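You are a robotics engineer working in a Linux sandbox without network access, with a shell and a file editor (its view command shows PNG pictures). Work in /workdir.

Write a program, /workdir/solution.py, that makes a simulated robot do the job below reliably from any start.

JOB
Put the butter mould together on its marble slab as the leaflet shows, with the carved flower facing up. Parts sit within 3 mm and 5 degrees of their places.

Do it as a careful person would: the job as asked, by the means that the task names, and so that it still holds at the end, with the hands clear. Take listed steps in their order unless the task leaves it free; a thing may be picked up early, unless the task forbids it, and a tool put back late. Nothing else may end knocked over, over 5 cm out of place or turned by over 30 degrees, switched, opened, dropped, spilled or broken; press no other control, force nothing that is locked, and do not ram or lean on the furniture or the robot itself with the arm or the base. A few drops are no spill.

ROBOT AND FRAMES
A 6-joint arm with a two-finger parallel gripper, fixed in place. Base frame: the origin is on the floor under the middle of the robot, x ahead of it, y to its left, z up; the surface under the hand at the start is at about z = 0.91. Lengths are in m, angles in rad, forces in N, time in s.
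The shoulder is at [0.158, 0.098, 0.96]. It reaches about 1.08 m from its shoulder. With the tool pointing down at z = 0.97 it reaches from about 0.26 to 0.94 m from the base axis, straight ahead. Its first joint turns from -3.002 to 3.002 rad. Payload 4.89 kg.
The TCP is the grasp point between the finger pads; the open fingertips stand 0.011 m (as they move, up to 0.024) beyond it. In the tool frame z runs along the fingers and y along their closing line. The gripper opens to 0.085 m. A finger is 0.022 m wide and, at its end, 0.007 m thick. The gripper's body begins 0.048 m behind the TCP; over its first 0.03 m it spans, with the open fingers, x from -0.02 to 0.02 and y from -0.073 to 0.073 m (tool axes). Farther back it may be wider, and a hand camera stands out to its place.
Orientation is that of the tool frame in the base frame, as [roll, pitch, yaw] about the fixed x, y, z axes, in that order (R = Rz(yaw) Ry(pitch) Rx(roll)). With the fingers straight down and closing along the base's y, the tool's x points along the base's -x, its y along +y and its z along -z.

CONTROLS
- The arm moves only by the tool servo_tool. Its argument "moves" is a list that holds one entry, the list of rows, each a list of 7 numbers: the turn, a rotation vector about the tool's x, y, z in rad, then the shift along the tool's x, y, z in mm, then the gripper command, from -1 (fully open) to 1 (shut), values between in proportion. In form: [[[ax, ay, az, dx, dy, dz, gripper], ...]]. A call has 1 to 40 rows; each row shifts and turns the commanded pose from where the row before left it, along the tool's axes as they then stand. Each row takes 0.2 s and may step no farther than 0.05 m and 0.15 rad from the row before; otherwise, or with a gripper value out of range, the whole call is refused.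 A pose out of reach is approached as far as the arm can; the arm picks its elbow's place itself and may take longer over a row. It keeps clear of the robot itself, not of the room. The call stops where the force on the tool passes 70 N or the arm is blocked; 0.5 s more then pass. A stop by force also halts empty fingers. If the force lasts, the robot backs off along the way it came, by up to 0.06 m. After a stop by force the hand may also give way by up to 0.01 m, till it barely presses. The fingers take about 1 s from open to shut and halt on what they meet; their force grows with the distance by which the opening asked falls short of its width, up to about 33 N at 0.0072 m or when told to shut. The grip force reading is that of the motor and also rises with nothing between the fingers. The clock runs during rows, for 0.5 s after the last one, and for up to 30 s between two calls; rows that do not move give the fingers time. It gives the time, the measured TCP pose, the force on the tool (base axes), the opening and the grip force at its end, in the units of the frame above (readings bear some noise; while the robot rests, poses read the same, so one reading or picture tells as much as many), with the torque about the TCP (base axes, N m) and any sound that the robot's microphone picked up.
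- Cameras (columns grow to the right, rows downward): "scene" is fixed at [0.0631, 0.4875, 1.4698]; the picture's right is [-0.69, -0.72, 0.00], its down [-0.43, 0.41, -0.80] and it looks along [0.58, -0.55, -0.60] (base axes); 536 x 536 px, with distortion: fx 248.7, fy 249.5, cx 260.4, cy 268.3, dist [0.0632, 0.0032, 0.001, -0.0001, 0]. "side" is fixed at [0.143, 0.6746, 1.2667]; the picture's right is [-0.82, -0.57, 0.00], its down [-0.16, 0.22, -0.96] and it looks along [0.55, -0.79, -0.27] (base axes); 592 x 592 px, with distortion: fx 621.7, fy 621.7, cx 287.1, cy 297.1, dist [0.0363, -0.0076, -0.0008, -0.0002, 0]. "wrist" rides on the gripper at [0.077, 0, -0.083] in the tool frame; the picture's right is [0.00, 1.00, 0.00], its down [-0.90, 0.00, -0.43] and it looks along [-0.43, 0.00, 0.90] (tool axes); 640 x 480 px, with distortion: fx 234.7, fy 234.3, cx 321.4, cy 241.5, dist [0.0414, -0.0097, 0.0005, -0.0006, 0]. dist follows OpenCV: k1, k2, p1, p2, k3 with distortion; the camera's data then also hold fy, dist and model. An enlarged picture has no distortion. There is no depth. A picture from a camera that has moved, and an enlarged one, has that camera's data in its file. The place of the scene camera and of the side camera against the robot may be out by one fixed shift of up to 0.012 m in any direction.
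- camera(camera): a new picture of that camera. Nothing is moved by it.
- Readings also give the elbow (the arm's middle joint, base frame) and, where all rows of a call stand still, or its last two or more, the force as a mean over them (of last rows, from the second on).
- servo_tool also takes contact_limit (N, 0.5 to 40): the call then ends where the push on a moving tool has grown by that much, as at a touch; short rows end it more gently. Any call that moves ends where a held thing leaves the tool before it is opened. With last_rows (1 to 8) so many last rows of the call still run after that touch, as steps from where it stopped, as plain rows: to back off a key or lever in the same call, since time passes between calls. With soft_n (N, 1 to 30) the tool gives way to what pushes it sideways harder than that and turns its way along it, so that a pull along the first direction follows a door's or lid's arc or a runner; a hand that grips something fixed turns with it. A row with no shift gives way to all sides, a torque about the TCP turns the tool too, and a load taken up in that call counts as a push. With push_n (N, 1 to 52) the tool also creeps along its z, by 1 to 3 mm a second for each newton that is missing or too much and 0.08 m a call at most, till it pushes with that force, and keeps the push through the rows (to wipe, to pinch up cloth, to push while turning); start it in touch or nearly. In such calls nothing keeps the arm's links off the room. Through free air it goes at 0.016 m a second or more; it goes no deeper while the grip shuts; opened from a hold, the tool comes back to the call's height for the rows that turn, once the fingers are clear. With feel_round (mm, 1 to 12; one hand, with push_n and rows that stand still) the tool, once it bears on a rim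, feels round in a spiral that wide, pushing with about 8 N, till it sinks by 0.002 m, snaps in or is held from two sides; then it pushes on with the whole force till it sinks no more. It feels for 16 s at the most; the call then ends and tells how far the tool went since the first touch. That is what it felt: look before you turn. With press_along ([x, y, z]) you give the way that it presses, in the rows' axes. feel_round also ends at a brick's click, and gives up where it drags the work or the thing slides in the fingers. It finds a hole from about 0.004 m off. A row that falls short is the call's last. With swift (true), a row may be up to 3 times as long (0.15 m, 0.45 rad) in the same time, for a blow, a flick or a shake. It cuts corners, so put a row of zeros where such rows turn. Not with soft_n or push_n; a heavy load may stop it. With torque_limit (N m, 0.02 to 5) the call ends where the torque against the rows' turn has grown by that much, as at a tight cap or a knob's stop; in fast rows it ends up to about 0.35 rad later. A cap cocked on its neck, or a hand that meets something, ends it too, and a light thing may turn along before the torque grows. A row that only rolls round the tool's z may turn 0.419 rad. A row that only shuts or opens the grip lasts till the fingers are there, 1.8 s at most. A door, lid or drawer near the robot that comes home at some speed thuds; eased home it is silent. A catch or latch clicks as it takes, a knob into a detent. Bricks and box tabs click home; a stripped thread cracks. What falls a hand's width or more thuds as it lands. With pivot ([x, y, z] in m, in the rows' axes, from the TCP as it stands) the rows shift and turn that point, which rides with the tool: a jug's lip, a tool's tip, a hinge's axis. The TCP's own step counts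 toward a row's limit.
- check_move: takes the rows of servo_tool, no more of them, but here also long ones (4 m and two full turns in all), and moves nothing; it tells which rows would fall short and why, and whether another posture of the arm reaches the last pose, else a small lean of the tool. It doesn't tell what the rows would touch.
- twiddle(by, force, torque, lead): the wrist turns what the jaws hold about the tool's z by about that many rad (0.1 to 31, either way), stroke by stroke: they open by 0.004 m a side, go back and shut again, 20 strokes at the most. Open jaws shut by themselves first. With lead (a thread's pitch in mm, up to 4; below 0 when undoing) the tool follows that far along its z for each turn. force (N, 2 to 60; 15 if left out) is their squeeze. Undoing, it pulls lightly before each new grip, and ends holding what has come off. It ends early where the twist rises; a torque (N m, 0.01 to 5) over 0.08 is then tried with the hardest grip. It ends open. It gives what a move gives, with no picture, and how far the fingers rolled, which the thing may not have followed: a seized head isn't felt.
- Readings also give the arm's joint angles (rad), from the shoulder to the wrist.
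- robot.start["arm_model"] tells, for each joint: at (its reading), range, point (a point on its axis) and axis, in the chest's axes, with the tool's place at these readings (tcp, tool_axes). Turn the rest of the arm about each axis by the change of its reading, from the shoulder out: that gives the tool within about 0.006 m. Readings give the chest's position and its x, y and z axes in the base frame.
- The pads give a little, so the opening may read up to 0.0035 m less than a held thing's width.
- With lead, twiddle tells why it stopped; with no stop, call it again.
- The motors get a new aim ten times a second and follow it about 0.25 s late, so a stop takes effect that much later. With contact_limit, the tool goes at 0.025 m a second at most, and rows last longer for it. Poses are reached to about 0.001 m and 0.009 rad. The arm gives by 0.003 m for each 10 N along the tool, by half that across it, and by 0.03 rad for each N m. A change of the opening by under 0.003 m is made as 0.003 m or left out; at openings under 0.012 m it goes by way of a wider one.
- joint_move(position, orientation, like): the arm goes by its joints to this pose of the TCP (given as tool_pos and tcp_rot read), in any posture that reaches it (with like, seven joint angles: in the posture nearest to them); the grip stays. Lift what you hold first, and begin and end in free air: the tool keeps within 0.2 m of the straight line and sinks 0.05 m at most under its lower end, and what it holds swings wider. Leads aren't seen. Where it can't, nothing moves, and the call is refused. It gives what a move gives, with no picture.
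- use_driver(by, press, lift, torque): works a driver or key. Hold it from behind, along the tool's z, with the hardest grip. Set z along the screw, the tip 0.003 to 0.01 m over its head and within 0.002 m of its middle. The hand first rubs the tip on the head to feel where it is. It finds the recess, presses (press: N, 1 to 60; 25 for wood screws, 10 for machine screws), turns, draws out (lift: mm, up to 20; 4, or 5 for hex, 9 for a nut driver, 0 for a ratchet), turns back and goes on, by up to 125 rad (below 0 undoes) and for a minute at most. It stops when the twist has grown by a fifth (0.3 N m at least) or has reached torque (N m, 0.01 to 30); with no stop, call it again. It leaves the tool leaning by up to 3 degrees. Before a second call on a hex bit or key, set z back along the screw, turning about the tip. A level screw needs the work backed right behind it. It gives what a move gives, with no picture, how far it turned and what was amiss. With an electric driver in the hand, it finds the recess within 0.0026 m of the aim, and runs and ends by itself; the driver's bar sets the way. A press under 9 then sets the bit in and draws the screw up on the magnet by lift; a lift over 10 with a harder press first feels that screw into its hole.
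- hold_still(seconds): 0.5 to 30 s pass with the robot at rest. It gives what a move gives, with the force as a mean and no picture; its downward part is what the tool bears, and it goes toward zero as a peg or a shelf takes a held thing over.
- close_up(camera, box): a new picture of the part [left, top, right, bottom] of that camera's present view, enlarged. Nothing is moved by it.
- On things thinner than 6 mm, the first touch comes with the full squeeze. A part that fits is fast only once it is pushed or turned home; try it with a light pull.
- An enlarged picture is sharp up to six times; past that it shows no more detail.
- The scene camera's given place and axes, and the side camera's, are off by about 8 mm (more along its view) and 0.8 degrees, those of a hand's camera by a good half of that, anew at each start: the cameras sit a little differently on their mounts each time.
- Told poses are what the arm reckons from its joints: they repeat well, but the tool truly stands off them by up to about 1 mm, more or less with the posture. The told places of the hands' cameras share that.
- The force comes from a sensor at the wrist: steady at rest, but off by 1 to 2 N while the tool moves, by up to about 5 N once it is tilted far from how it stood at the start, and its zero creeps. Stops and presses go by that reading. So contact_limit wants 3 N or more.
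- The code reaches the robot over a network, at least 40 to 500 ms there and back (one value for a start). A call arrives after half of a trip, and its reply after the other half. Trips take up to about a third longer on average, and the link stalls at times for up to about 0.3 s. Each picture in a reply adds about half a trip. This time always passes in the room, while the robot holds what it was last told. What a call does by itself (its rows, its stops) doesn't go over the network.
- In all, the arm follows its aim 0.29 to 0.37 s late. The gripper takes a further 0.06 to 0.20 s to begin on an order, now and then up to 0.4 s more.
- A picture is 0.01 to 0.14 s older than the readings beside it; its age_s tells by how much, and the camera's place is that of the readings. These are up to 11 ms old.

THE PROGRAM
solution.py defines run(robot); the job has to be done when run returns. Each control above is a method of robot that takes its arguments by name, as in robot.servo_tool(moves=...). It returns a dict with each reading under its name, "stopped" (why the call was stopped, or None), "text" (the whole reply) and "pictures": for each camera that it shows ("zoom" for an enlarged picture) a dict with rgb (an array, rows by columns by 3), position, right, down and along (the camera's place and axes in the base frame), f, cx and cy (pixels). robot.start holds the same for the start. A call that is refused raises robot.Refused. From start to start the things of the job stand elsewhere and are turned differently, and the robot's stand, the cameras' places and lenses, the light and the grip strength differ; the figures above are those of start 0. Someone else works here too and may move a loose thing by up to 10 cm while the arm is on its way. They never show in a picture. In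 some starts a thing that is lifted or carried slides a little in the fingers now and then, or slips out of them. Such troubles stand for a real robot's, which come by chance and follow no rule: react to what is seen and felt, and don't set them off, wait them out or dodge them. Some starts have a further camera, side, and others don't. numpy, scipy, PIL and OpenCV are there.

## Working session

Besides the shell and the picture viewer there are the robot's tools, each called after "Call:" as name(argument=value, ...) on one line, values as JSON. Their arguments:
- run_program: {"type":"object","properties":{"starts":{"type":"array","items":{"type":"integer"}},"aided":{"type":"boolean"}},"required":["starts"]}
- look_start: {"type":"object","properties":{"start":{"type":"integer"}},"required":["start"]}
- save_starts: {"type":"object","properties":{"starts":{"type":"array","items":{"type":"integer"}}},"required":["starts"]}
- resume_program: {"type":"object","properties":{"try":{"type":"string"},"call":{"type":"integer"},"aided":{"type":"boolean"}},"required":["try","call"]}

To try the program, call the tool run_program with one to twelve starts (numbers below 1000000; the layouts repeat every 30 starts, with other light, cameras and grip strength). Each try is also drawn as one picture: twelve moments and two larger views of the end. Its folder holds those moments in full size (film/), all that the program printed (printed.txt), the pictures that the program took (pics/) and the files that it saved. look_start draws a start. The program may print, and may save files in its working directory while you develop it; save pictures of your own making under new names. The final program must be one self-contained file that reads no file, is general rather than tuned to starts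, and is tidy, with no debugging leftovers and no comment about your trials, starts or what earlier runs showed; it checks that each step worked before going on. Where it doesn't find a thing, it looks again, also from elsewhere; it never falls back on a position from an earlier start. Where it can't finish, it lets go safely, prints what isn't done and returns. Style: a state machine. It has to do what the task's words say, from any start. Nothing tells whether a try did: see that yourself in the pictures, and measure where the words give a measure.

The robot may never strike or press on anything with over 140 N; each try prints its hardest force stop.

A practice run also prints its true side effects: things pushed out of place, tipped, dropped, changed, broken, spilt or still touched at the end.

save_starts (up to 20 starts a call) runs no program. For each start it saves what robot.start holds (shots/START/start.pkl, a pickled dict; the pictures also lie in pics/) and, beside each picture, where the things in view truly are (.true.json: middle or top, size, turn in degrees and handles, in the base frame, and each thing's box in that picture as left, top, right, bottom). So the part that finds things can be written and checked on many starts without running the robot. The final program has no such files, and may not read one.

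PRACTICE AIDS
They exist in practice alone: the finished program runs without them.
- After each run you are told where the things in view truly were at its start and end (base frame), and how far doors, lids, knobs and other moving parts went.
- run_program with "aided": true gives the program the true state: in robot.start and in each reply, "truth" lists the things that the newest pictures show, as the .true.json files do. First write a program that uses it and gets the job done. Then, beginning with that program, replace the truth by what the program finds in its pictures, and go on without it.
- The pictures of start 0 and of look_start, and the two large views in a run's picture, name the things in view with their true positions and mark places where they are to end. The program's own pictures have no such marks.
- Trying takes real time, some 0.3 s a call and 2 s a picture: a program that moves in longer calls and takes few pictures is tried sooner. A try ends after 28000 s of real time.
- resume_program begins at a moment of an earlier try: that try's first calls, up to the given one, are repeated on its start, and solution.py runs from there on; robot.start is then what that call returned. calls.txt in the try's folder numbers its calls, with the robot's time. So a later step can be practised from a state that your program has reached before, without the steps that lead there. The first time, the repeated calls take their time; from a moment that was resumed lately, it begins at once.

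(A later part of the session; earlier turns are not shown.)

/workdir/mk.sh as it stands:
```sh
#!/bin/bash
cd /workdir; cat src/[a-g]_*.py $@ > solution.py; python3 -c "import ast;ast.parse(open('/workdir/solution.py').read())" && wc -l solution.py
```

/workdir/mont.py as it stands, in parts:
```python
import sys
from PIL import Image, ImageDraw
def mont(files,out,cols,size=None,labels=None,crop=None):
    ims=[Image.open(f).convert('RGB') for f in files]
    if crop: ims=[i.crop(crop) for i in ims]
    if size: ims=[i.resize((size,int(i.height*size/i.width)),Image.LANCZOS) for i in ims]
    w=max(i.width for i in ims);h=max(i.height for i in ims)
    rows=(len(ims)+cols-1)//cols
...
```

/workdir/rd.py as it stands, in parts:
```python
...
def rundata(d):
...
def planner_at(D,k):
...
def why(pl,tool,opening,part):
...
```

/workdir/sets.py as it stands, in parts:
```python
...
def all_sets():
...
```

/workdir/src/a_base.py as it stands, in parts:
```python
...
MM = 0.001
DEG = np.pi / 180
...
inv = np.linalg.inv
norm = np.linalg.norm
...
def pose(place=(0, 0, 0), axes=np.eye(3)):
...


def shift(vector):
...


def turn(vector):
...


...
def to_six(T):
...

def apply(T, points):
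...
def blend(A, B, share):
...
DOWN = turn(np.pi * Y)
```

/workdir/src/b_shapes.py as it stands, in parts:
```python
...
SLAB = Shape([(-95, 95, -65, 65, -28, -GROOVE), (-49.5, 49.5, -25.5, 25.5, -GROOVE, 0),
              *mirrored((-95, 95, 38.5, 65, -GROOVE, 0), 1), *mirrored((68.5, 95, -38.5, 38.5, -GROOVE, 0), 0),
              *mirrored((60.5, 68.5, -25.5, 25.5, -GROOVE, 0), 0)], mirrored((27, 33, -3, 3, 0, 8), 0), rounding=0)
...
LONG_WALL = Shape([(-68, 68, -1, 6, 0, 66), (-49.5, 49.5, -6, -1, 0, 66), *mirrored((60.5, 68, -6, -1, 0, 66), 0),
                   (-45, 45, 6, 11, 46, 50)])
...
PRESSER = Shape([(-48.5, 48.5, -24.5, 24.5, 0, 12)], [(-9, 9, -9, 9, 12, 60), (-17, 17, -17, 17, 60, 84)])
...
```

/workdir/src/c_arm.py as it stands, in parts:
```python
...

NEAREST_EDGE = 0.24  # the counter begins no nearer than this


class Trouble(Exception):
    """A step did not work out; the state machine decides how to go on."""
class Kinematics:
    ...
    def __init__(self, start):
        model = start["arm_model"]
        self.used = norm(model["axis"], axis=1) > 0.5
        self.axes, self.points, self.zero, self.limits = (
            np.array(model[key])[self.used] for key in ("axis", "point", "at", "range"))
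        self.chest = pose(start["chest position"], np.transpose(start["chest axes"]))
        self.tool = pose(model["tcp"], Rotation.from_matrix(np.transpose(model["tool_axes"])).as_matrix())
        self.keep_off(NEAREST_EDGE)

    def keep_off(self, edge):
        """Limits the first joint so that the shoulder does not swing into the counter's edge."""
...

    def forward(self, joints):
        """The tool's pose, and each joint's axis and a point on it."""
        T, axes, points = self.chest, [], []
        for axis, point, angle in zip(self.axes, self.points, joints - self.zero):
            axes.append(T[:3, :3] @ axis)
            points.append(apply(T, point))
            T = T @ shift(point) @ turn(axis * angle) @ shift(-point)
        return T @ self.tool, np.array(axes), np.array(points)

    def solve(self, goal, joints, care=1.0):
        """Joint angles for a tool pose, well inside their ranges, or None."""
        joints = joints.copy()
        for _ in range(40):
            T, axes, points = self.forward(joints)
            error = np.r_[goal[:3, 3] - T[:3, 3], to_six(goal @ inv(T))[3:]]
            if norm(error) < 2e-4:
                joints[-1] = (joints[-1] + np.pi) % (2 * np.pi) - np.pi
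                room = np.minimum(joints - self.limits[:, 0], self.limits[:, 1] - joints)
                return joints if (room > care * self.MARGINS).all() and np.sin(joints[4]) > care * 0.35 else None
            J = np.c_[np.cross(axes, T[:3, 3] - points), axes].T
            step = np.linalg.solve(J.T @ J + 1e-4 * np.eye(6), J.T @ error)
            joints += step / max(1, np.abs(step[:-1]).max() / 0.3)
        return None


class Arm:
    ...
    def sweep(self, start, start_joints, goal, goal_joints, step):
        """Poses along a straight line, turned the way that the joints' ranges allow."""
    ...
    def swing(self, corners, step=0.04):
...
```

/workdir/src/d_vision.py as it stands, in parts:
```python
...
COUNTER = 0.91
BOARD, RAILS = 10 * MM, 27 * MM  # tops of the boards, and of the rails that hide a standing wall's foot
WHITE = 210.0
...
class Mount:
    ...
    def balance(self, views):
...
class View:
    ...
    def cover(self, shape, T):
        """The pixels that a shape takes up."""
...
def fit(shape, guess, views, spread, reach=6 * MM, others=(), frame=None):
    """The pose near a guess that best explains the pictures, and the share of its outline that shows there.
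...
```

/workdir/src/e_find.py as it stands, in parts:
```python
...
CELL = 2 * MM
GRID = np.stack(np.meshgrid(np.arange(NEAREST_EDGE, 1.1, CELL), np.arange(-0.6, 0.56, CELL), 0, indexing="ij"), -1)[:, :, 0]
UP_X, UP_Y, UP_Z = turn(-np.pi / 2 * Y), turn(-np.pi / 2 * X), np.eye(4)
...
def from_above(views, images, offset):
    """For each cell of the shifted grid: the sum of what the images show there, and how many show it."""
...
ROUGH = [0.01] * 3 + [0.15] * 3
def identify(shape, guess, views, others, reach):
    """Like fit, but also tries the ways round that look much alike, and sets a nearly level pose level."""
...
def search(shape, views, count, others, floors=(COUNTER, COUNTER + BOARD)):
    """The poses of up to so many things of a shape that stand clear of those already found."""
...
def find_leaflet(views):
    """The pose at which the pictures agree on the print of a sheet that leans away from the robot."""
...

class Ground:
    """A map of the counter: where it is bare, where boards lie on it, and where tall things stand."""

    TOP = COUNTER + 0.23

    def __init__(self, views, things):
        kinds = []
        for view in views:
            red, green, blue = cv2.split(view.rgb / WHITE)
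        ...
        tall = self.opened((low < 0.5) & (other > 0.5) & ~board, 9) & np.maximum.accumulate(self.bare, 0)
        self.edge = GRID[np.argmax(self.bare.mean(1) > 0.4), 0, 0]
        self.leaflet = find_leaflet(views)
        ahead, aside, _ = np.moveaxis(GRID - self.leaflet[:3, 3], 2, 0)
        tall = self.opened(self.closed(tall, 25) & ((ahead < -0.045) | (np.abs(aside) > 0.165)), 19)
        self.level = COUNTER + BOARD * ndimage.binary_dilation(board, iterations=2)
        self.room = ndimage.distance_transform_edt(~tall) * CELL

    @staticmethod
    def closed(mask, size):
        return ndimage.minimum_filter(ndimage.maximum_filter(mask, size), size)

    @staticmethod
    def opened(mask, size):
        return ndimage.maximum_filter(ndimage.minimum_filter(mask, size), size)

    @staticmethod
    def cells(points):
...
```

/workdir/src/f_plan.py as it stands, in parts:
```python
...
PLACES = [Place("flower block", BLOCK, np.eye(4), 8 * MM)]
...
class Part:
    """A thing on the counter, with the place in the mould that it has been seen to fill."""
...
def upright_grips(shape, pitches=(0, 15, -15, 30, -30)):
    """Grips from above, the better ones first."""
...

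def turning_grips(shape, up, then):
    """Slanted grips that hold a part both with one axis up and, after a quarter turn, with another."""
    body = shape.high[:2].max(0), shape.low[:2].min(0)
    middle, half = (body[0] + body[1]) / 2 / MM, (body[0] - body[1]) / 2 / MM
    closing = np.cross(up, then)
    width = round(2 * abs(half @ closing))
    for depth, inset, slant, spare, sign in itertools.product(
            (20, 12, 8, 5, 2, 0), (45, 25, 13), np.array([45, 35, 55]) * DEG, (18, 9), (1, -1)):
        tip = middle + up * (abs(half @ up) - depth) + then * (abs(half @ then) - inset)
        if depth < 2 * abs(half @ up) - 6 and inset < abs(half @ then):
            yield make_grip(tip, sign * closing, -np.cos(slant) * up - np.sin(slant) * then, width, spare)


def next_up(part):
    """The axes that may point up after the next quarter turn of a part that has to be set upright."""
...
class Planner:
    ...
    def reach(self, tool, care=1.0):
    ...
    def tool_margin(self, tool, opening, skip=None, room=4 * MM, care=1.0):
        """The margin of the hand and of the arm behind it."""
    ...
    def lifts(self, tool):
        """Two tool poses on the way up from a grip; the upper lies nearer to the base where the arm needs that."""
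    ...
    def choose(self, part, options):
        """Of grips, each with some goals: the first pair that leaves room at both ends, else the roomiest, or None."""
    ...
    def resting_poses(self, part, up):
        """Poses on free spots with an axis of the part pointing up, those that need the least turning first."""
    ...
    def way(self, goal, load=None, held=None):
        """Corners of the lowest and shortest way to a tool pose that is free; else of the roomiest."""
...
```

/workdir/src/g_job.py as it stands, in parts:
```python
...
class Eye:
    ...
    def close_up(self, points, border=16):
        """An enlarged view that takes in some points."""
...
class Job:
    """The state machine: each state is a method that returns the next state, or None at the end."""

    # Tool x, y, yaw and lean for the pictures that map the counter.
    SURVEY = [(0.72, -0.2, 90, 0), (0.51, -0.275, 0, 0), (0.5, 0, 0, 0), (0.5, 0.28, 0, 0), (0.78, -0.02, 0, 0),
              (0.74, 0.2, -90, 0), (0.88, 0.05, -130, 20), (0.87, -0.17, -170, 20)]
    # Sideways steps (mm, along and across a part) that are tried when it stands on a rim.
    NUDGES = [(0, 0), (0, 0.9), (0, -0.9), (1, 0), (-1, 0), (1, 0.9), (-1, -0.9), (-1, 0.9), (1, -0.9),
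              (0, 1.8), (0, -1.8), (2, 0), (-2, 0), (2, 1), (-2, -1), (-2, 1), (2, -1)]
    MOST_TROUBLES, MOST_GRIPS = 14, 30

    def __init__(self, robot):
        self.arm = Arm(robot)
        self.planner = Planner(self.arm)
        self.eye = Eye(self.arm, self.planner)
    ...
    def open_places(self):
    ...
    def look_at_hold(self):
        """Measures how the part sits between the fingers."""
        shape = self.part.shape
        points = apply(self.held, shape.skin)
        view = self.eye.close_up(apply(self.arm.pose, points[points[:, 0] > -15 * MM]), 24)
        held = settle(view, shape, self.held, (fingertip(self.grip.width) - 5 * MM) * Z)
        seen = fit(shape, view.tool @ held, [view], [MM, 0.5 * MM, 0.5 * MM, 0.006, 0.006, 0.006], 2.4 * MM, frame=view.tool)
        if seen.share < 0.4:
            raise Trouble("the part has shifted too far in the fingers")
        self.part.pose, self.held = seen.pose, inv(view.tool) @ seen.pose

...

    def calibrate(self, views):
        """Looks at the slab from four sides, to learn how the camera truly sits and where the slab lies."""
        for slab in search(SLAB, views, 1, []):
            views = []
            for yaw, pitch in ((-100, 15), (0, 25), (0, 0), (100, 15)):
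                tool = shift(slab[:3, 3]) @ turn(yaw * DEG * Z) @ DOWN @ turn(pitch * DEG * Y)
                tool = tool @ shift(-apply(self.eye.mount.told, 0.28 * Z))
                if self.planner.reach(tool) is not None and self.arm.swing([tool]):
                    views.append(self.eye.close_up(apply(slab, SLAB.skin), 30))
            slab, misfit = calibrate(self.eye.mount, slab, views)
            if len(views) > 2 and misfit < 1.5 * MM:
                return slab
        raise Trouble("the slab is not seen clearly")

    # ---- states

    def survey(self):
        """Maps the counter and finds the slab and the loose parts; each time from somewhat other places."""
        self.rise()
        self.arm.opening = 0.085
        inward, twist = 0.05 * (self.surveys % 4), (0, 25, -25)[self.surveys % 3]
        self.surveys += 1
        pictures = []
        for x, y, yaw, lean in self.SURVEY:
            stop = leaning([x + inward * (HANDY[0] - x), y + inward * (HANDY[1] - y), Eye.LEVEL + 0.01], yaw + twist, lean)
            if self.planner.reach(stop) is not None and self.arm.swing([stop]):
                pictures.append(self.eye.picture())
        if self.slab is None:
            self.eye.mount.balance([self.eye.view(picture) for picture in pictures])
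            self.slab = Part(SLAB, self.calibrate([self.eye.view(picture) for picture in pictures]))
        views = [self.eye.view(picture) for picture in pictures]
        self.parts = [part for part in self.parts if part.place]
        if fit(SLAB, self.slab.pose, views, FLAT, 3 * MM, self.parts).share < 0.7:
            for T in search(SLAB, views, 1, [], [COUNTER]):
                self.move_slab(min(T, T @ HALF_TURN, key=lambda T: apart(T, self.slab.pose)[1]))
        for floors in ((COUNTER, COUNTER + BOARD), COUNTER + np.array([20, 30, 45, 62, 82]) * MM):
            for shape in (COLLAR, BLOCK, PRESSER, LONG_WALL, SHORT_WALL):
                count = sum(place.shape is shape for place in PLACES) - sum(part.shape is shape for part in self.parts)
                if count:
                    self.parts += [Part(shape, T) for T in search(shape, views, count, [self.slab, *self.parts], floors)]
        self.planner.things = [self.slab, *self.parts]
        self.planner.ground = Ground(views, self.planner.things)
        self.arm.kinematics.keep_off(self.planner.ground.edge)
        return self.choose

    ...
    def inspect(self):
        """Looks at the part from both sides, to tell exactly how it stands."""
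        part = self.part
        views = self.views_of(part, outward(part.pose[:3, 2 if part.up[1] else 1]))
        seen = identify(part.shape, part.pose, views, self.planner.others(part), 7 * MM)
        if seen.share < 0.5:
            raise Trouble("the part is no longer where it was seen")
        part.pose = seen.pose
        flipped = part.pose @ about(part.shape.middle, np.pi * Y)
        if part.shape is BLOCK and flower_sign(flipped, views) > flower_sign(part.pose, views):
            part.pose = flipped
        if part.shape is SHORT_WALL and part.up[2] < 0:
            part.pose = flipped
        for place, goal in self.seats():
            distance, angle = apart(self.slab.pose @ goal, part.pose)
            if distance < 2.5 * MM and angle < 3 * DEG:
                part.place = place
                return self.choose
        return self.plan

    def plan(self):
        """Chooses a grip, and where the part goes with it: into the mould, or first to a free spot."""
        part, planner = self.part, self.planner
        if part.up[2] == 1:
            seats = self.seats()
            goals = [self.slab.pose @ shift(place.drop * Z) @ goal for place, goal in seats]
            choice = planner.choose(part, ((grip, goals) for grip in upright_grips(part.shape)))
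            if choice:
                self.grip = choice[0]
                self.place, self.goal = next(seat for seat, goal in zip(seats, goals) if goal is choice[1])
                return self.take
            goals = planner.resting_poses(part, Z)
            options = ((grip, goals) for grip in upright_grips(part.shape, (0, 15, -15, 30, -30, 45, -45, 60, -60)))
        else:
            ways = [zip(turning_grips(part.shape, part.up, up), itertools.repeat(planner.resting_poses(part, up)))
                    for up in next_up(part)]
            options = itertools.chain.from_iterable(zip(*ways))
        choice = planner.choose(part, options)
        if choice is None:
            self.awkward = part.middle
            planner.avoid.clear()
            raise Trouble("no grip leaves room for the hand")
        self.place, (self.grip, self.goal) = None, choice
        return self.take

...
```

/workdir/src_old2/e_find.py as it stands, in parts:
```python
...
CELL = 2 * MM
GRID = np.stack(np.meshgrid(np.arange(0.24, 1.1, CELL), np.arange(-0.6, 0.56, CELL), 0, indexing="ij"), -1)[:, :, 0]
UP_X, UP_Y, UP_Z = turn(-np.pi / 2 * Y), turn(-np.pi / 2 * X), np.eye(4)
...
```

View /workdir/v/a.png

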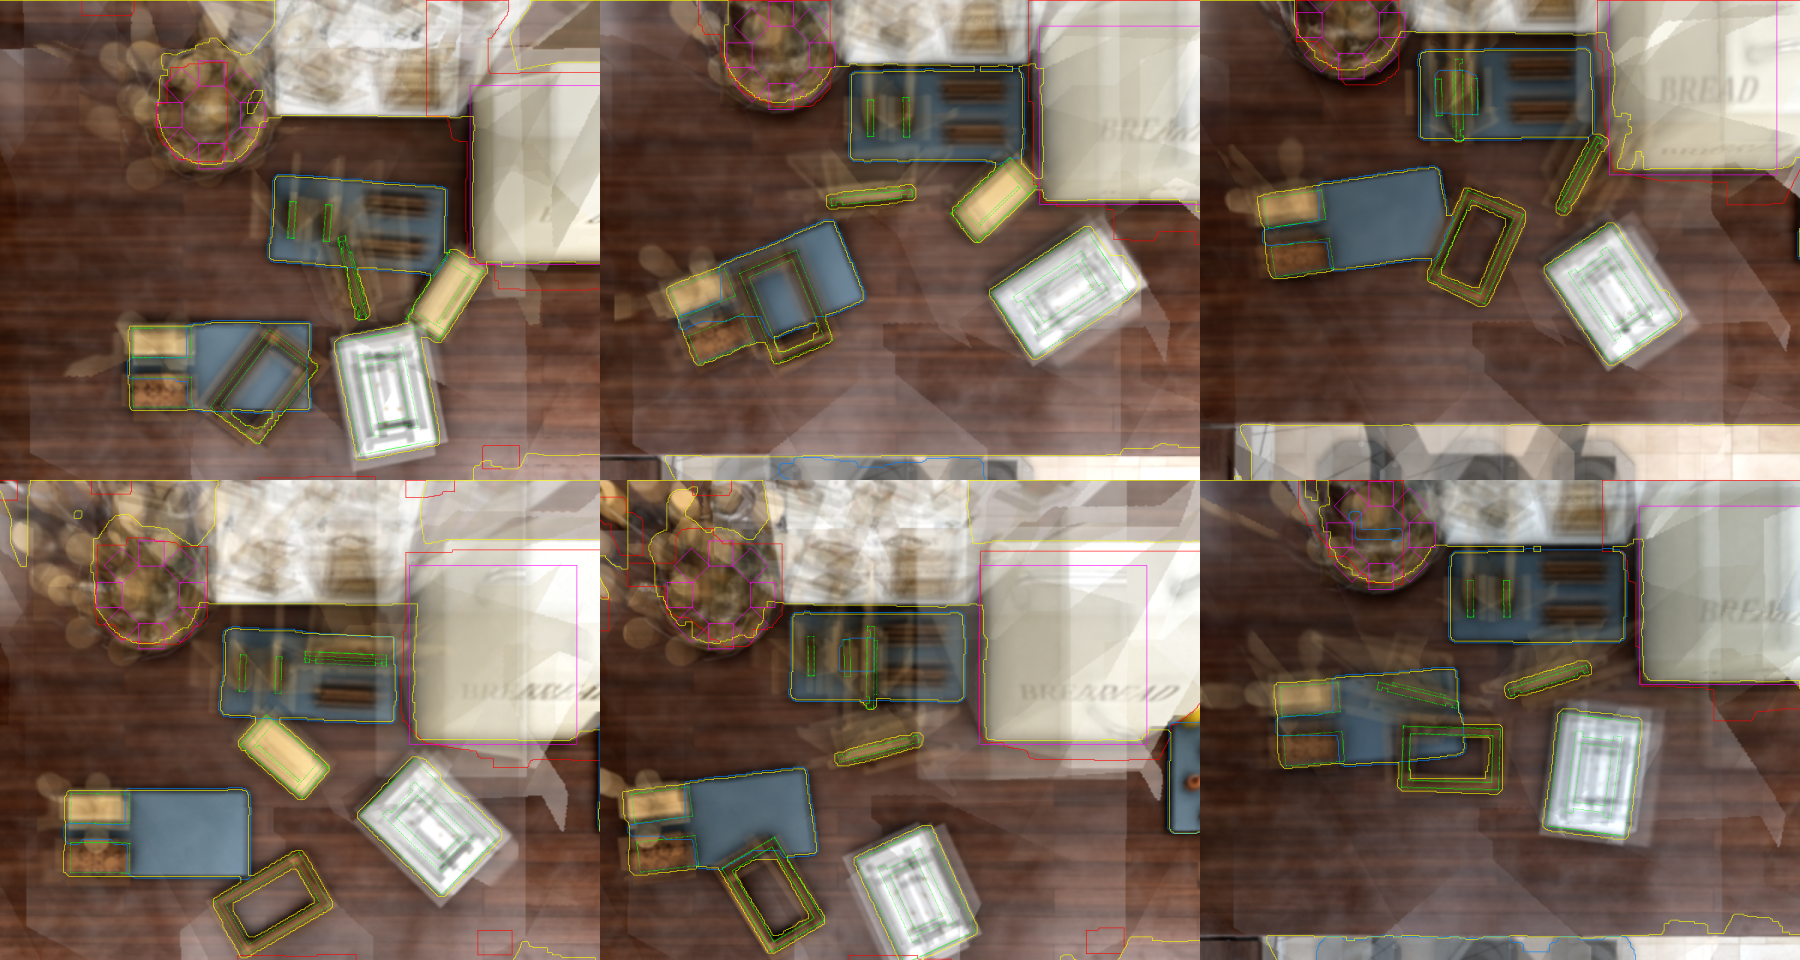

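```bash
cd /workdir && cat > ed.py <<'E'
import re
def sub(f,a,b):
    f='/workdir/src/'+f;s=open(f).read();assert s.count(a)==1,(f,s.count(a),a);open(f,'w').write(s.replace(a,b))
def between(f,a,b,new):
    f='/workdir/src/'+f;s=open(f).read();i=s.index(a);j=s.index(b,i+1) if b else len(s);open(f,'w').write(s[:i]+new+s[j:])
E
python3 - <<'E'
from ed import *
between('e_find.py','class Ground:','    @staticmethod\n    def closed','''def counter_wood(rgb):
    red, green, blue = cv2.split(rgb / WHITE)
    return (green < 0.85 * red) & (green - blue < 0.085) & (green < 0.5)


def counter_is_near(views):
    """Whether the counter's edge lies within the swing of the shoulder."""
    wood, count = from_above(views, [np.float32(counter_wood(view.rgb)) for view in views], COUNTER * Z)
    strip = (GRID[..., 0] < 0.3) & (np.abs(GRID[..., 1]) < 0.3) & (count > 0.5)
    return not strip.any() or np.mean(wood[strip] > 0.5) > 0.12


class Ground:
    """A map of the counter: where it is bare, where boards lie on it, and where tall things stand."""

    TOP = COUNTER + 0.23

    def __init__(self, views, things):
        kinds = []
        for view in views:
            red, green, blue = cv2.split(view.rgb / WHITE)
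            unknown = ~ndimage.binary_dilation(np.any([view.cover(*thing) for thing in things], 0), iterations=4)
            board, wood = (blue > 1.15 * red + 0.01) & (green < 0.55), counter_wood(view.rgb)
            other = self.closed(self.opened(unknown & ~board & ~wood & (green > 0.13), 3) & (view.free > 0), 33)
            kinds.append(np.float32([unknown & wood & ~other, unknown & board, other, ~other, other]))
        wood, board, foot, low, other = (from_above(views, images, (COUNTER + level) * Z)[0]
                                         for images, level in zip(zip(*kinds), (0, 0, 0, 0.075, 0.075)))
        board = self.closed(self.opened(board > np.maximum(wood, 0.5), 5), 21)
        self.bare = self.opened(self.closed(wood > 0.5, 5) & ~board, 5)
        self.level = COUNTER + BOARD * ndimage.binary_dilation(board, iterations=2)
        self.leaflet = find_leaflet(views)
        ahead, aside, _ = np.moveaxis(GRID - self.leaflet[:3, 3], 2, 0)
        tall = self.opened((low < 0.5) & (other > 0.5) & ~board, 9) & np.maximum.accumulate(self.bare, 0)
        tall = self.opened(self.closed(tall, 25) & ((ahead < -0.045) | (np.abs(aside) > 0.165)), 19)
        tall = ndimage.binary_propagation(self.opened(tall & ~self.bare & (foot > 1.5), 15), mask=tall)
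        self.room = ndimage.distance_transform_edt(~tall) * CELL

''')
sub('e_find.py','np.arange(NEAREST_EDGE, 1.1, CELL)','np.arange(0.24, 1.1, CELL)')
sub('c_arm.py','''NEAREST_EDGE = 0.24  # the counter begins no nearer than this


''','')
between('c_arm.py','        self.keep_off(NEAREST_EDGE)','    def forward','''        self.spare_shoulder(True)

    def spare_shoulder(self, near):
        """Limits the first joint so that the shoulder does not swing into the edge of a counter that is near."""
        self.limits[0, 0] = (-0.92 if near else -np.pi / 2) - self.MARGINS[0]

''')
sub('g_job.py','''        self.arm.kinematics.keep_off(self.planner.ground.edge)
''','')
between('g_job.py','    def calibrate(self, views):','    # ---- states','''    def calibrate(self, views):
        """Looks at the slab from several sides, to learn how the camera truly sits and where the slab lies."""
        for slab in search(SLAB, views, 1, []):
            views = []
            for yaw, pitch in self.SIGHTS:
                tools = [shift(slab[:3, 3]) @ turn(yaw * DEG * Z) @ DOWN @ turn(tilt * DEG * Y)
                         @ shift(-apply(self.eye.mount.told, 0.28 * Z)) for tilt in (pitch, 25, 35, 15, 0)]
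                tool = next((tool for tool in tools if self.planner.reach(tool) is not None), None)
                if tool is not None and self.arm.swing([tool]):
                    views.append(self.eye.close_up(apply(slab, SLAB.skin), 30))
            if len(views) > 2:
                slab, misfit = calibrate(self.eye.mount, slab, views)
                if misfit < 1.5 * MM:
                    return slab
        raise Trouble("the slab is not seen clearly")

''')
sub('g_job.py','''    # Sideways steps''','''    # Tool yaw and pitch for the pictures of the slab that calibrate the camera.
    SIGHTS = [(-100, 15), (0, 25), (0, 0), (100, 15)]
    # Sideways steps''')
sub('g_job.py','''            self.eye.mount.balance([self.eye.view(picture) for picture in pictures])
            self.slab = Part(SLAB, self.calibrate([self.eye.view(picture) for picture in pictures]))
''','''            self.eye.mount.balance([self.eye.view(picture) for picture in pictures])
            views = [self.eye.view(picture) for picture in pictures]
            self.arm.kinematics.spare_shoulder(counter_is_near(views))
            self.slab = Part(SLAB, self.calibrate(views))
''')
sub('f_plan.py','def turning_grips(shape, up, then):','def turning_grips(shape, up, then, slants=(45, 35, 55)):')
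sub('f_plan.py','np.array([45, 35, 55]) * DEG','np.array(slants) * DEG')
sub('f_plan.py','if depth < 2 * abs(half @ up) - 6 and inset < abs(half @ then):','if depth < 2 * abs(half @ up) - 6 and inset < abs(half @ then) and width < 76:')
sub('g_job.py','''            options = itertools.chain.from_iterable(zip(*ways))
''','''            goals = planner.resting_poses(part, part.up)
            shifts = ((grip, goals) for side in (X, -X, Y, -Y, Z, -Z) if not side @ part.up
                      for grip in turning_grips(part.shape, part.up, side, (0, 20)))
            options = itertools.chain(*zip(*ways), shifts)
''')
sub('g_job.py','(0.51, -0.275, 0, 0)','(0.5, -0.3, 0, 0)')
E
sed -i 's/    P=D\[.plans.\]\[k\];arm=Arm(FakeRobot(D\[.start.\]));/    P=D["plans"][k];arm=Arm(FakeRobot(D["start"]));arm.kinematics.spare_shoulder(counter_is_near(D["survey"]));/' rd.py
cat > t27.py <<'E'
from sets import *
for n,V,things,tr in all_sets():
    wood, count = from_above(V, [np.float32(counter_wood(view.rgb)) for view in V], COUNTER * Z)
    strip = (GRID[..., 0] < 0.3) & (np.abs(GRID[..., 1]) < 0.3) & (count > 0.5)
    g=Ground(V,things);lab,k=ndimage.label(g.room==0)
    print(n,'%.2f'%np.mean(wood[strip]>.5),[GRID[tuple(np.round(c).astype(int))][:2].round(2).tolist() for c in ndimage.center_of_mass(lab>0,lab,range(1,k+1))])
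D=rundata('runs/015_start3');pl,part=planner_at(D,-1);pl.ground=Ground(D['survey'],pl.things)
for name,opts in (('turn',[(g,pl.resting_poses(part,up)) for up in next_up(part) for G in [pl.resting_poses(part,up)] for g in []]),):pass
for up in next_up(part):
    goals=pl.resting_poses(part,up);t0=time.time()
    c=pl.choose(part,((g,goals) for g in turning_grips(part.shape,part.up,up)));print(up,c and (to_six(c[0].tool),why(pl,part.pose@c[0].tool,c[0].opening,part)),time.time()-t0)
goals=pl.resting_poses(part,part.up)
c=pl.choose(part,((g,goals) for side in (X,-X,Y,-Y,Z,-Z) if not side@part.up for g in turning_grips(part.shape,part.up,side,(0,20))));print(c and (to_six(c[0].tool),why(pl,part.pose@c[0].tool,c[0].opening,part)))
E
python3 t27.py
```

```text
_start0 0.00 [[0.93, -0.4], [1.02, 0.22]]
_start3 0.93 [[0.84, -0.43], [0.91, 0.13]]
_start4 0.92 [[0.82, -0.4], [0.96, 0.23], [1.09, -0.26]]
_start8 0.88 [[0.81, -0.44], [0.92, 0.16]]
start11 0.00 [[0.9, -0.44], [1.02, 0.17]]
start12 0.00 [[0.95, -0.41], [1.04, 0.21]]
start14 0.00 [[0.93, -0.4], [1.02, 0.21]]
start15 0.87 [[0.82, -0.4], [0.92, 0.21], [1.09, -0.25]]
start22 0.85 [[0.82, -0.37], [0.93, 0.26]]
start24 0.01 [[0.9, -0.48], [1.02, 0.06]]
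start25 0.02 [[0.91, -0.46], [1.01, 0.11]]
start31 0.01 [[0.91, -0.43], [1.03, 0.19]]
_start0 0.00 [[0.93, -0.4], [1.02, 0.22]]
start14 0.00 [[0.93, -0.4], [1.02, 0.21]]
_start2 0.89 [[0.84, -0.41], [0.92, 0.19]]
_start4 0.92 [[0.27, 0.02], [0.82, -0.4], [0.95, 0.23], [1.09, -0.26]]
_start5 0.93 [[0.77, -0.45], [0.92, 0.15]]
_start7 0.01 [[0.93, -0.4], [1.02, 0.21]]
[1. 0. 0.] None 0.5807878971099854
[-1. -0. -0.] None 0.7893147468566895
(array([-0.02,  0.02,  0.03,  0.  ,  2.22, -2.22]), 'q6 -0.20 links tall 30 hand tall 30 floor 10 things [49, 69, 73, 30, 30, 30, 30]')
```

```bash
cd /workdir && python3 - <<'E'
from ed import *
sub('e_find.py','np.mean(wood[strip] > 0.5) > 0.12','np.mean(wood[strip] > 0.5) > 0.3')
sub('e_find.py','tall & ~self.bare & (foot > 1.5), 15)','tall & ~self.bare & (foot > 1.5), 21)')
E
cat > t28.py <<'E'
from rd import *
D=rundata('runs/015_start7')
for k,P in enumerate(D['plans']):
    if P['n'] not in(79,103,125): continue
    pl,part=planner_at(D,k)
    goals=pl.resting_poses(part,Z)
    g,goal=pl.choose(part,((grip,goals) for grip in upright_grips(part.shape,(0,15,-15,30,-30,45,-45,60,-60))))
    top=pl.lifts(part.pose@g.tool)[1];print(P['n'],pl.arm.joints,pl.reach(top),pl.reach(part.pose@g.tool),top[:3,3],pl.arm.aim[:3,3])
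    path=pl.arm.path([top],.03);print(''.join('.' if pl.reach(T,.6) is not None else 'x' for T in path))
print(pl.arm.kinematics.limits)
E
python3 t28.py
```

```text
79 [-0.32  0.81  0.35  1.5   1.49  2.05] [-0.08  0.98  0.47  1.53  2.35 -1.69] [-0.09  1.11  0.43  1.62  2.35 -1.69] [ 0.91 -0.11  1.08] [ 0.91 -0.12  1.21]
...........xxx.xx.x.xxx.x...........
103 [-0.32  0.81  0.36  1.51  1.49  2.05] [ 0.01  1.09  0.37  1.44  2.62 -1.55] [ 0.01  1.16  0.44  1.58  2.62 -1.55] [ 0.92 -0.07  1.08] [ 0.91 -0.12  1.21]
......xxxxxxxxxxxxxxxxxxxxxxxxx.......
125 [-0.28  0.69  0.58  1.61  1.5   2.61] [-0.13  0.97  0.5   1.59  2.35  1.4 ] [-0.13  1.1   0.45  1.68  2.35  1.39] [ 0.91 -0.14  1.08] [ 0.89 -0.08  1.21]
.............xx....
[[-1.67  2.97]
 [-1.66  1.95]
 [ 0.03  2.86]
 [-1.15  4.76]
 [-2.97  2.97]
 [-3.05  3.05]]
```

```bash
cd /workdir && python3 - <<'E'
from ed import *
between('c_arm.py','    def sweep(','    def path(','''    def sweep(self, start, start_joints, goal, goal_joints, step):
        """Poses on the way that the joints take, drawn to a straight line where the arm reaches that."""
        distance = norm(goal[:3, 3] - start[:3, 3])
        count = int(1.3 * max(distance / step, np.abs(goal_joints - start_joints).sum() / 0.2)) + 2
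        shares = np.linspace(0, 1, count + 1)
        shares = 0.5 * shares + 0.25 * (1 - np.cos(np.pi * shares))
        joints = start_joints + shares[:, None] * (goal_joints - start_joints)
        curved = [self.kinematics.forward(angles)[0] for angles in joints]
        first, last = inv(curved[0]) @ start, inv(curved[-1]) @ goal
        curved = [T @ blend(first, last, s) for s, T in zip(shares, curved)]
        straight = [pose((1 - s) * start[:3, 3] + s * goal[:3, 3], T[:3, :3]) for s, T in zip(shares, curved)]
        reached = all(self.kinematics.solve(T, angles, 0.6) is not None for T, angles in zip(straight[1:], joints[1:]))
        return (straight if reached else curved)[1:]

''')
E
cat >> t28.py <<'E'
for k,P in enumerate(D['plans']):
    if P['n'] not in(79,103,125): continue
    pl,part=planner_at(D,k)
    goals=pl.resting_poses(part,Z)
    g,goal=pl.choose(part,((grip,goals) for grip in upright_grips(part.shape,(0,15,-15,30,-30,45,-45,60,-60))))
    pl.arm.width=g.opening;t0=time.time();w=pl.way(pl.lifts(part.pose@g.tool)[1]);print(len(w),time.time()-t0,min(pl.tool_margin(T,g.opening,None,.012,.6) for T in pl.arm.path(w,.03)))
E
python3 t28.py | tail -3; python3 mont.py v/a.png 2 640 runs/015_start14/fit_187_PRESSER.jpg runs/015_start0/fit_2*PRESSER.jpg 2>&1 | tail -1; ls runs/015_start0/fit_2*PRESSER.jpg; grep -h "PRESSER 0" runs/015_start*/log.txt | cut -c1-80
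```

```text
 [-1.15  4.76]
 [-2.97  2.97]
 [-3.05  3.05]]
runs/015_start0/fit_212_PRESSER.jpg
runs/015_start0/fit_214_PRESSER.jpg
runs/015_start0/fit_220_PRESSER.jpg
runs/015_start0/fit_223_PRESSER.jpg
runs/015_start0/fit_233_PRESSER.jpg
    fit #186 PRESSER 0.91 [ 0.35 -0.09  0.07 -0.01 -0.03 -0.06]
    fit #214 PRESSER 0.91 [ 0.12 -0.3   0.14 -0.01 -0.02 -0.13]
    fit #220 PRESSER 0.75 [ 0.41  0.65 -0.04  0.22 -0.04  0.14]
    fit #223 PRESSER 0.90 [0.01 0.02 0.02 0.01 0.01 0.07]
    fit #233 PRESSER 0.55 [ 0.8  -0.09 -1.03 -0.01  0.06  0.28]
    fit #181 PRESSER 0.93 [-0.01 -0.49 -0.22 -0.01  0.02 -0.04]
    fit #187 PRESSER 0.36 [-0.06 -0.14 -0.01 -0.04  0.01 -0.02]
    fit #189 PRESSER 0.45 [-0.22 -0.11  0.   -0.04  0.03 -0.03]
    fit #200 PRESSER 0.93 [-1.45 -0.18  0.05 -0.    0.02 -0.01]
    fit #230 PRESSER 0.93 [-0.09  0.01 -0.03 -0.    0.01  0.01]
    fit #236 PRESSER 0.81 [ 0.04  0.18 -0.05  0.06 -0.01  0.1 ]
    fit #239 PRESSER 0.89 [ 0.03 -0.04 -0.03 -0.01  0.    0.06]
    fit #249 PRESSER 0.77 [-0.2  -0.76 -1.51 -0.09 -0.21  0.19]
    fit #229 PRESSER 0.91 [ 0.72 -0.09  0.08  0.   -0.03  0.07]
    fit #235 PRESSER 0.85 [ 0.03 -0.11 -0.08 -0.04  0.01 -0.06]
    fit #238 PRESSER 0.89 [ 0.   -0.03 -0.03 -0.01  0.02  0.  ]
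    fit #248 PRESSER 0.73 [-0.71  0.19 -1.57  0.07 -0.22  0.23]
    fit #200 PRESSER 0.93 [-0.03  0.1   0.04  0.   -0.   -0.  ]
    fit #206 PRESSER 0.89 [-0.06  0.61 -0.1   0.2   0.04  0.08]
    fit #209 PRESSER 0.90 [-0.01 -0.   -0.08 -0.    0.03  0.01]
    fit #219 PRESSER 0.82 [-0.58 -0.17 -1.45  0.02 -0.14  0.08]
    fit #270 PRESSER 0.92 [ 0.02 -0.28  0.   -0.01  0.01 -0.03]
    fit #276 PRESSER 0.86 [-0.1  -0.38 -0.02 -0.12  0.03 -0.02]
    fit #279 PRESSER 0.89 [-0.01 -0.01  0.   -0.    0.02  0.01]
    fit #289 PRESSER 0.87 [ 0.01 -0.35 -1.39 -0.06 -0.07  0.17]Traceback (most recent call last):
  File "/workdir/t28.py", line 16, in <module>
    pl.arm.width=g.opening;t0=time.time();w=pl.way(pl.lifts(part.pose@g.tool)[1]);print(len(w),time.time()-t0,min(pl.tool_margin(T,g.opening,None,.012,.6) for T in pl.arm.path(w,.03)))
                                            ~~~~~~^^^^^^^^^^^^^^^^^^^^^^^^^^^^^^^
  File "f_plan", line 197, in way
dev.Trouble: no way leads there
```

View /workdir/v/a.png

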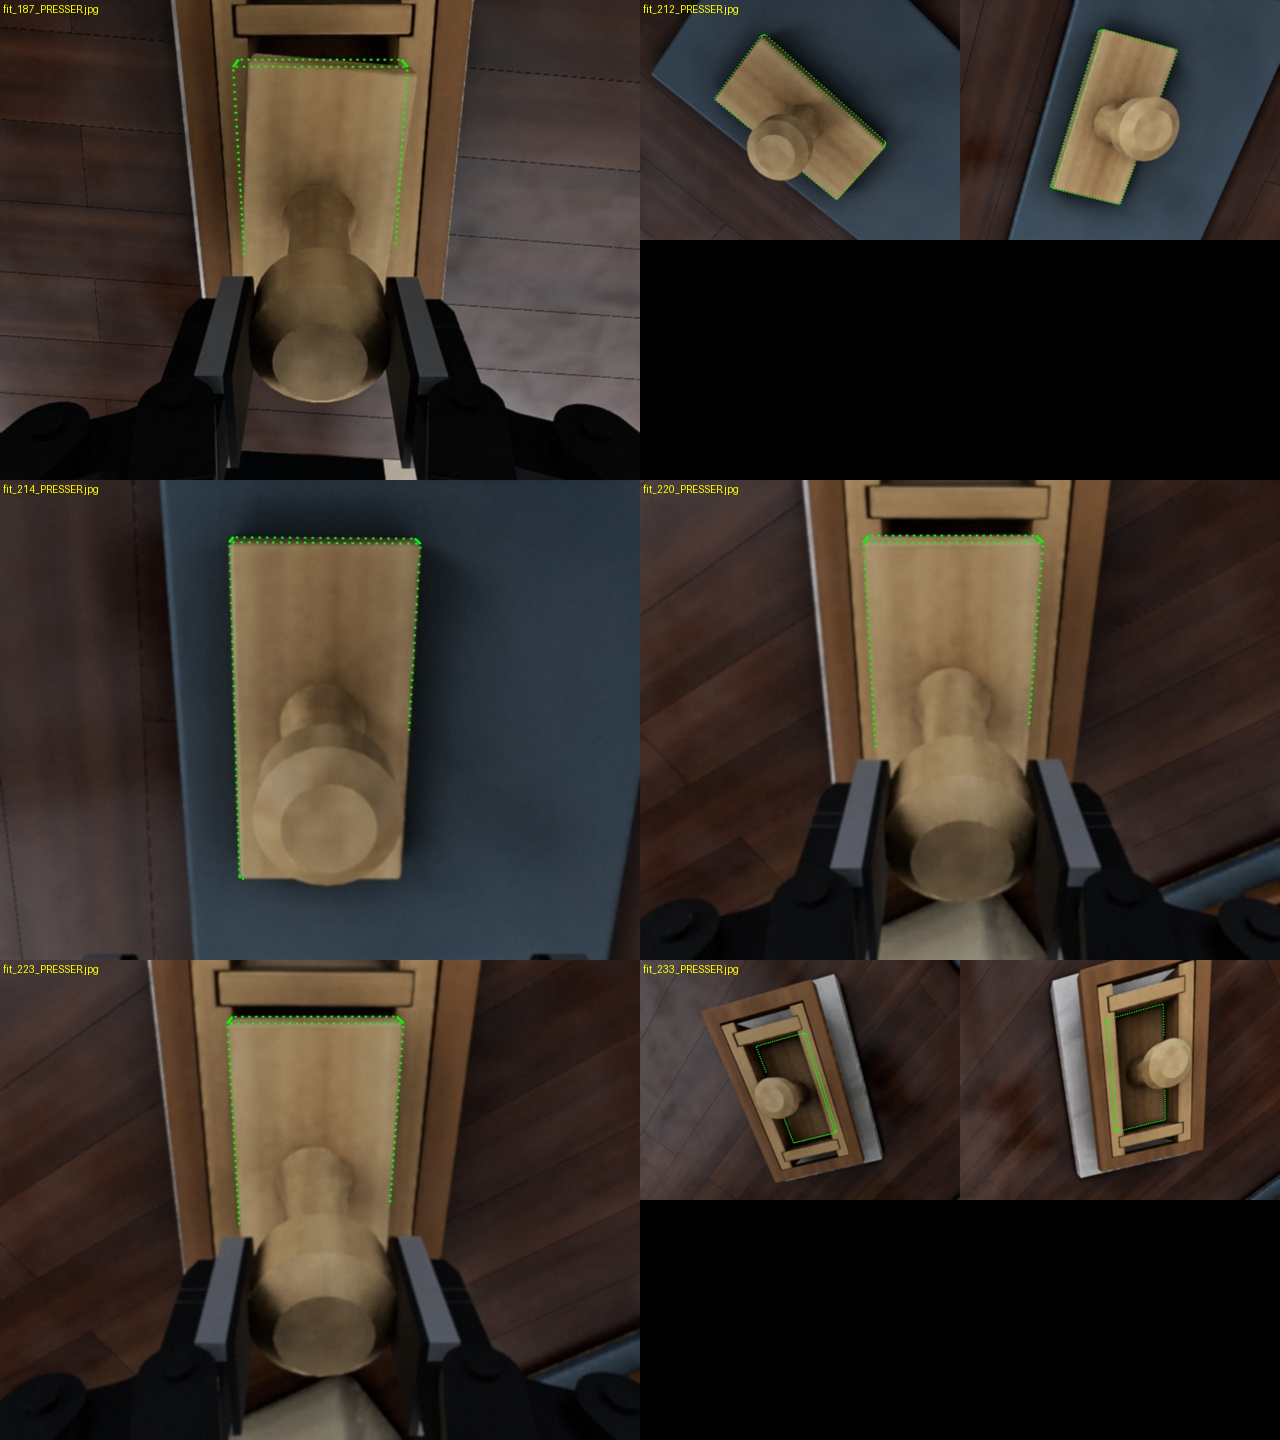

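```bash
cd /workdir && cat > t28.py <<'E'
from rd import *
D=rundata('runs/015_start7')
for k,P in enumerate(D['plans']):
    if P['n'] not in(79,103,125): continue
    pl,part=planner_at(D,k)
    goals=pl.resting_poses(part,Z)
    g,goal=pl.choose(part,((grip,goals) for grip in upright_grips(part.shape,(0,15,-15,30,-30,45,-45,60,-60))))
    top=pl.lifts(part.pose@g.tool)[1]
    path=pl.arm.path([top],.03);print(''.join('.' if pl.reach(T,.6) is not None else 'x' for T in path))
    j=pl.arm.joints
    for T in path[::4]:
        j2=pl.arm.kinematics.solve(T,j,-9);print(j2,pl.arm.kinematics.solve(T,pl.arm.joints,-9));j=j if j2 is None else j2
    break
E
python3 t28.py
```

```text
...........xxx.xx.x.xxx.x...........
[-0.31  0.81  0.36  1.51  1.5   2.  ] [-0.31  0.81  0.36  1.51  1.5   2.  ]
[-0.29  0.84  0.33  1.48  1.57  1.69] [-0.29  0.84  0.33  1.48  1.57  1.69]
[-0.27  0.88  0.28  1.44  1.66  1.29] [-0.27  0.88  0.29  1.44  1.66  1.29]
[-0.23  0.92  0.25  1.41  1.78  0.8 ] [-0.23  1.16 -0.25  1.15  1.78  0.8 ]
[-0.2   0.95  0.25  1.4   1.9   0.26] [-0.2   1.18 -0.25  1.15  1.9   0.26]
[-0.16  0.97  0.28  1.41  2.03 -0.28] [-0.16  1.23 -0.28  1.12  2.03 -0.28]
[-0.13  0.97  0.34  1.45  2.15 -0.79] [-0.13  1.3  -0.34  1.09  2.15 -0.79]
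[-0.11  0.98  0.4   1.48  2.25 -1.23] [-0.11  0.98  0.4   1.48  2.25 -1.23]
[-0.09  0.98  0.45  1.52  2.32 -1.56] [-0.09  0.98  0.45  1.52  2.32 -1.56]
```

```bash
cd /workdir && python3 - <<'E'
from ed import *
sub('c_arm.py','''            joints += step / max(1, np.abs(step[:-1]).max() / 0.3)
''','''            joints += step / max(1, np.abs(step[:-1]).max() / 0.3)
            joints[2] = max(joints[2], 0.15)  # the elbow stays up
''')
sub('g_job.py','''        seen = fit(shape, view.tool @ held, [view], [MM, 0.5 * MM, 0.5 * MM, 0.006, 0.006, 0.006], 2.4 * MM, frame=view.tool)
''','''        spin, reach = (0.1, 7 * MM) if shape is PRESSER else (0.006, 2.4 * MM)  # a round knob can also spin
        seen = fit(shape, view.tool @ held, [view], [MM, 0.5 * MM, 0.5 * MM, 0.006, 0.006, spin], reach, frame=view.tool)
''')
sub('g_job.py','''        seen = identify(part.shape, part.pose, views, self.planner.others(part), 7 * MM)
''','''        seats = [self.slab.pose @ place.pose for place in self.open_places() if place.shape is part.shape]
        guesses = [part.pose] + [T for T in seats if norm(apply(T, part.shape.middle) - part.middle) < 0.03]
        seen = max((identify(part.shape, T, views, self.planner.others(part), 7 * MM) for T in guesses),
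                   key=lambda f: f.evidence)
''')
E
cat > t29.py <<'E'
from rd import *
for d in sorted(glob.glob('runs/015_start*')):
    D=rundata(d)
    for n,name,guess,spread,reach,others,frame,res in D['fits']:
        if frame is None or name!='PRESSER': continue
        v=D['at'](n);f=fit(PRESSER,guess,[v],[MM,.5*MM,.5*MM,.006,.006,.1],7*MM,frame=v.tool);s=to_six(inv(res)@f.pose)
        print(d[-7:],n,'%.2f'%f.share,s[:3]/MM,s[3:]/DEG)
E
python3 t29.py; python3 t28.py | head -1
python3 - <<'E'
from rd import *
D=rundata('runs/015_start2');pl,part=planner_at(D,2);print(D['plans'][2]['n'],part.middle)
V=[D['view'](p) for p in D['pics'] if p['state']=='inspect' and 86<p['n']<=90]
slab=pl.things[0].pose
for T in [part.pose]+[slab@p.pose for p in PLACES[1:3]]:
    if norm(apply(T,LONG_WALL.middle)-part.middle)<.03:
        f=identify(LONG_WALL,T,V,pl.others(part),7*MM);print(f.share,f.evidence,to_six(inv(slab)@f.pose))
        g=fit(LONG_WALL,T,V,ROUGH,2*MM,pl.others(part));print('  ',g.share,g.evidence)
E
```

```text
_start0 220 0.76 [ 0.01 -0.12 -0.01] [-0.04  0.    0.35]
_start0 223 0.90 [ 0.   -0.04  0.  ] [-0.01  0.    0.11]
start14 187 0.82 [ 0.15 -0.18 -0.14] [-0.07 -0.   -4.71]
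start14 189 0.90 [ 0.3   0.06 -0.24] [ 0.01 -0.   -4.41]
start14 236 0.81 [ 0.01 -0.1  -0.  ] [-0.03 -0.    0.23]
start14 239 0.89 [ 0.   -0.04 -0.01] [-0.01  0.    0.1 ]
_start4 235 0.45 [-0.12  0.27  0.1 ] [ 0.11 -0.01  4.49]
_start4 238 0.89 [-0.  0.  0.] [-0.  0. -0.]
_start5 206 0.89 [-0.01 -0.06 -0.01] [-0.02  0.    0.2 ]
_start5 209 0.90 [-0. -0.  0.] [-0.   -0.    0.01]
_start7 276 0.86 [0.   0.01 0.  ] [ 0.   -0.   -0.03]
_start7 279 0.89 [ 0.   -0.01 -0.  ] [-0.    0.    0.02]
................
90 [ 0.5  -0.27  0.96]
0.9441849701387588 318.77348910940026 [-0.    0.03 -0.01 -0.    0.    0.  ]
   0.7364148598454449 189.94931445091282
0.9441758985942115 318.8321096095089 [-0.    0.03 -0.01 -0.    0.    0.  ]
   0.9466807911961403 319.71739337618953
```

```bash
cd /workdir && python3 - <<'E'
from ed import *
between('g_job.py','''        seats = [self.slab.pose @ place.pose for place in self.open_places()''','''        if seen.share < 0.5:''','''        seen = identify(part.shape, part.pose, views, self.planner.others(part), 7 * MM)
        if seen.share < 0.88:
            again = identify(part.shape, seen.pose, views, self.planner.others(part), 4 * MM)
            seen = max(seen, again, key=lambda f: f.evidence)
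''')
between('g_job.py','''        spin, reach = ''','''        if seen.share < 0.4:''','''        spins = (0, 4, -4, 9, -9, 15, -15) if shape is PRESSER else (0,)  # a round knob can also spin
        spread = [MM, 0.5 * MM, 0.5 * MM, 0.006, 0.006, 0.03 if shape is PRESSER else 0.006]
        seen = max((fit(shape, view.tool @ held @ turn(spin * DEG * Z), [view], spread, 2.4 * MM, frame=view.tool)
                    for spin in spins), key=lambda f: f.evidence)
''')
E
cat > t29.py <<'E'
from rd import *
for d in sorted(glob.glob('runs/015_start*')):
    D=rundata(d)
    for n,name,guess,spread,reach,others,frame,res in D['fits']:
        if frame is None or name!='PRESSER': continue
        v=D['at'](n);f=max((fit(PRESSER,guess@turn(a*DEG*Z),[v],[MM,.5*MM,.5*MM,.006,.006,.03],2.4*MM,frame=v.tool) for a in(0,4,-4,9,-9,15,-15)),key=lambda f:f.evidence);s=to_six(inv(res)@f.pose)
        print(d[-7:],n,'%.2f'%f.share,s[:3]/MM,s[3:]/DEG)
E
python3 t29.py; ./mk.sh src/x_debug.py
```

```text
_start0 220 0.76 [ 0.   -0.1  -0.01] [-0.04  0.    0.31]
_start0 223 0.90 [ 0.   -0.04  0.  ] [-0.01  0.    0.11]
start14 187 0.82 [ 0.15 -0.21 -0.13] [-0.07 -0.   -4.63]
start14 189 0.90 [ 0.3  -0.06 -0.22] [-0.01 -0.01 -4.55]
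start14 236 0.81 [ 0.01 -0.09 -0.  ] [-0.03 -0.    0.2 ]
start14 239 0.89 [0.02 0.07 0.01] [ 0.03 -0.   -0.23]
_start4 235 0.85 [0.01 0.03 0.01] [ 0.01 -0.   -0.1 ]
_start4 238 0.89 [-0. -0.  0.] [-0. -0.  0.]
_start5 206 0.89 [ 0.   -0.16  0.01] [-0.06 -0.    0.57]
_start5 209 0.90 [0.01 0.09 0.01] [ 0.03  0.   -0.27]
_start7 276 0.86 [-0.    0.01  0.  ] [ 0.    0.   -0.03]
_start7 279 0.89 [ 0.01 -0.09 -0.01] [-0.04 -0.    0.27]
1391 solution.py
```

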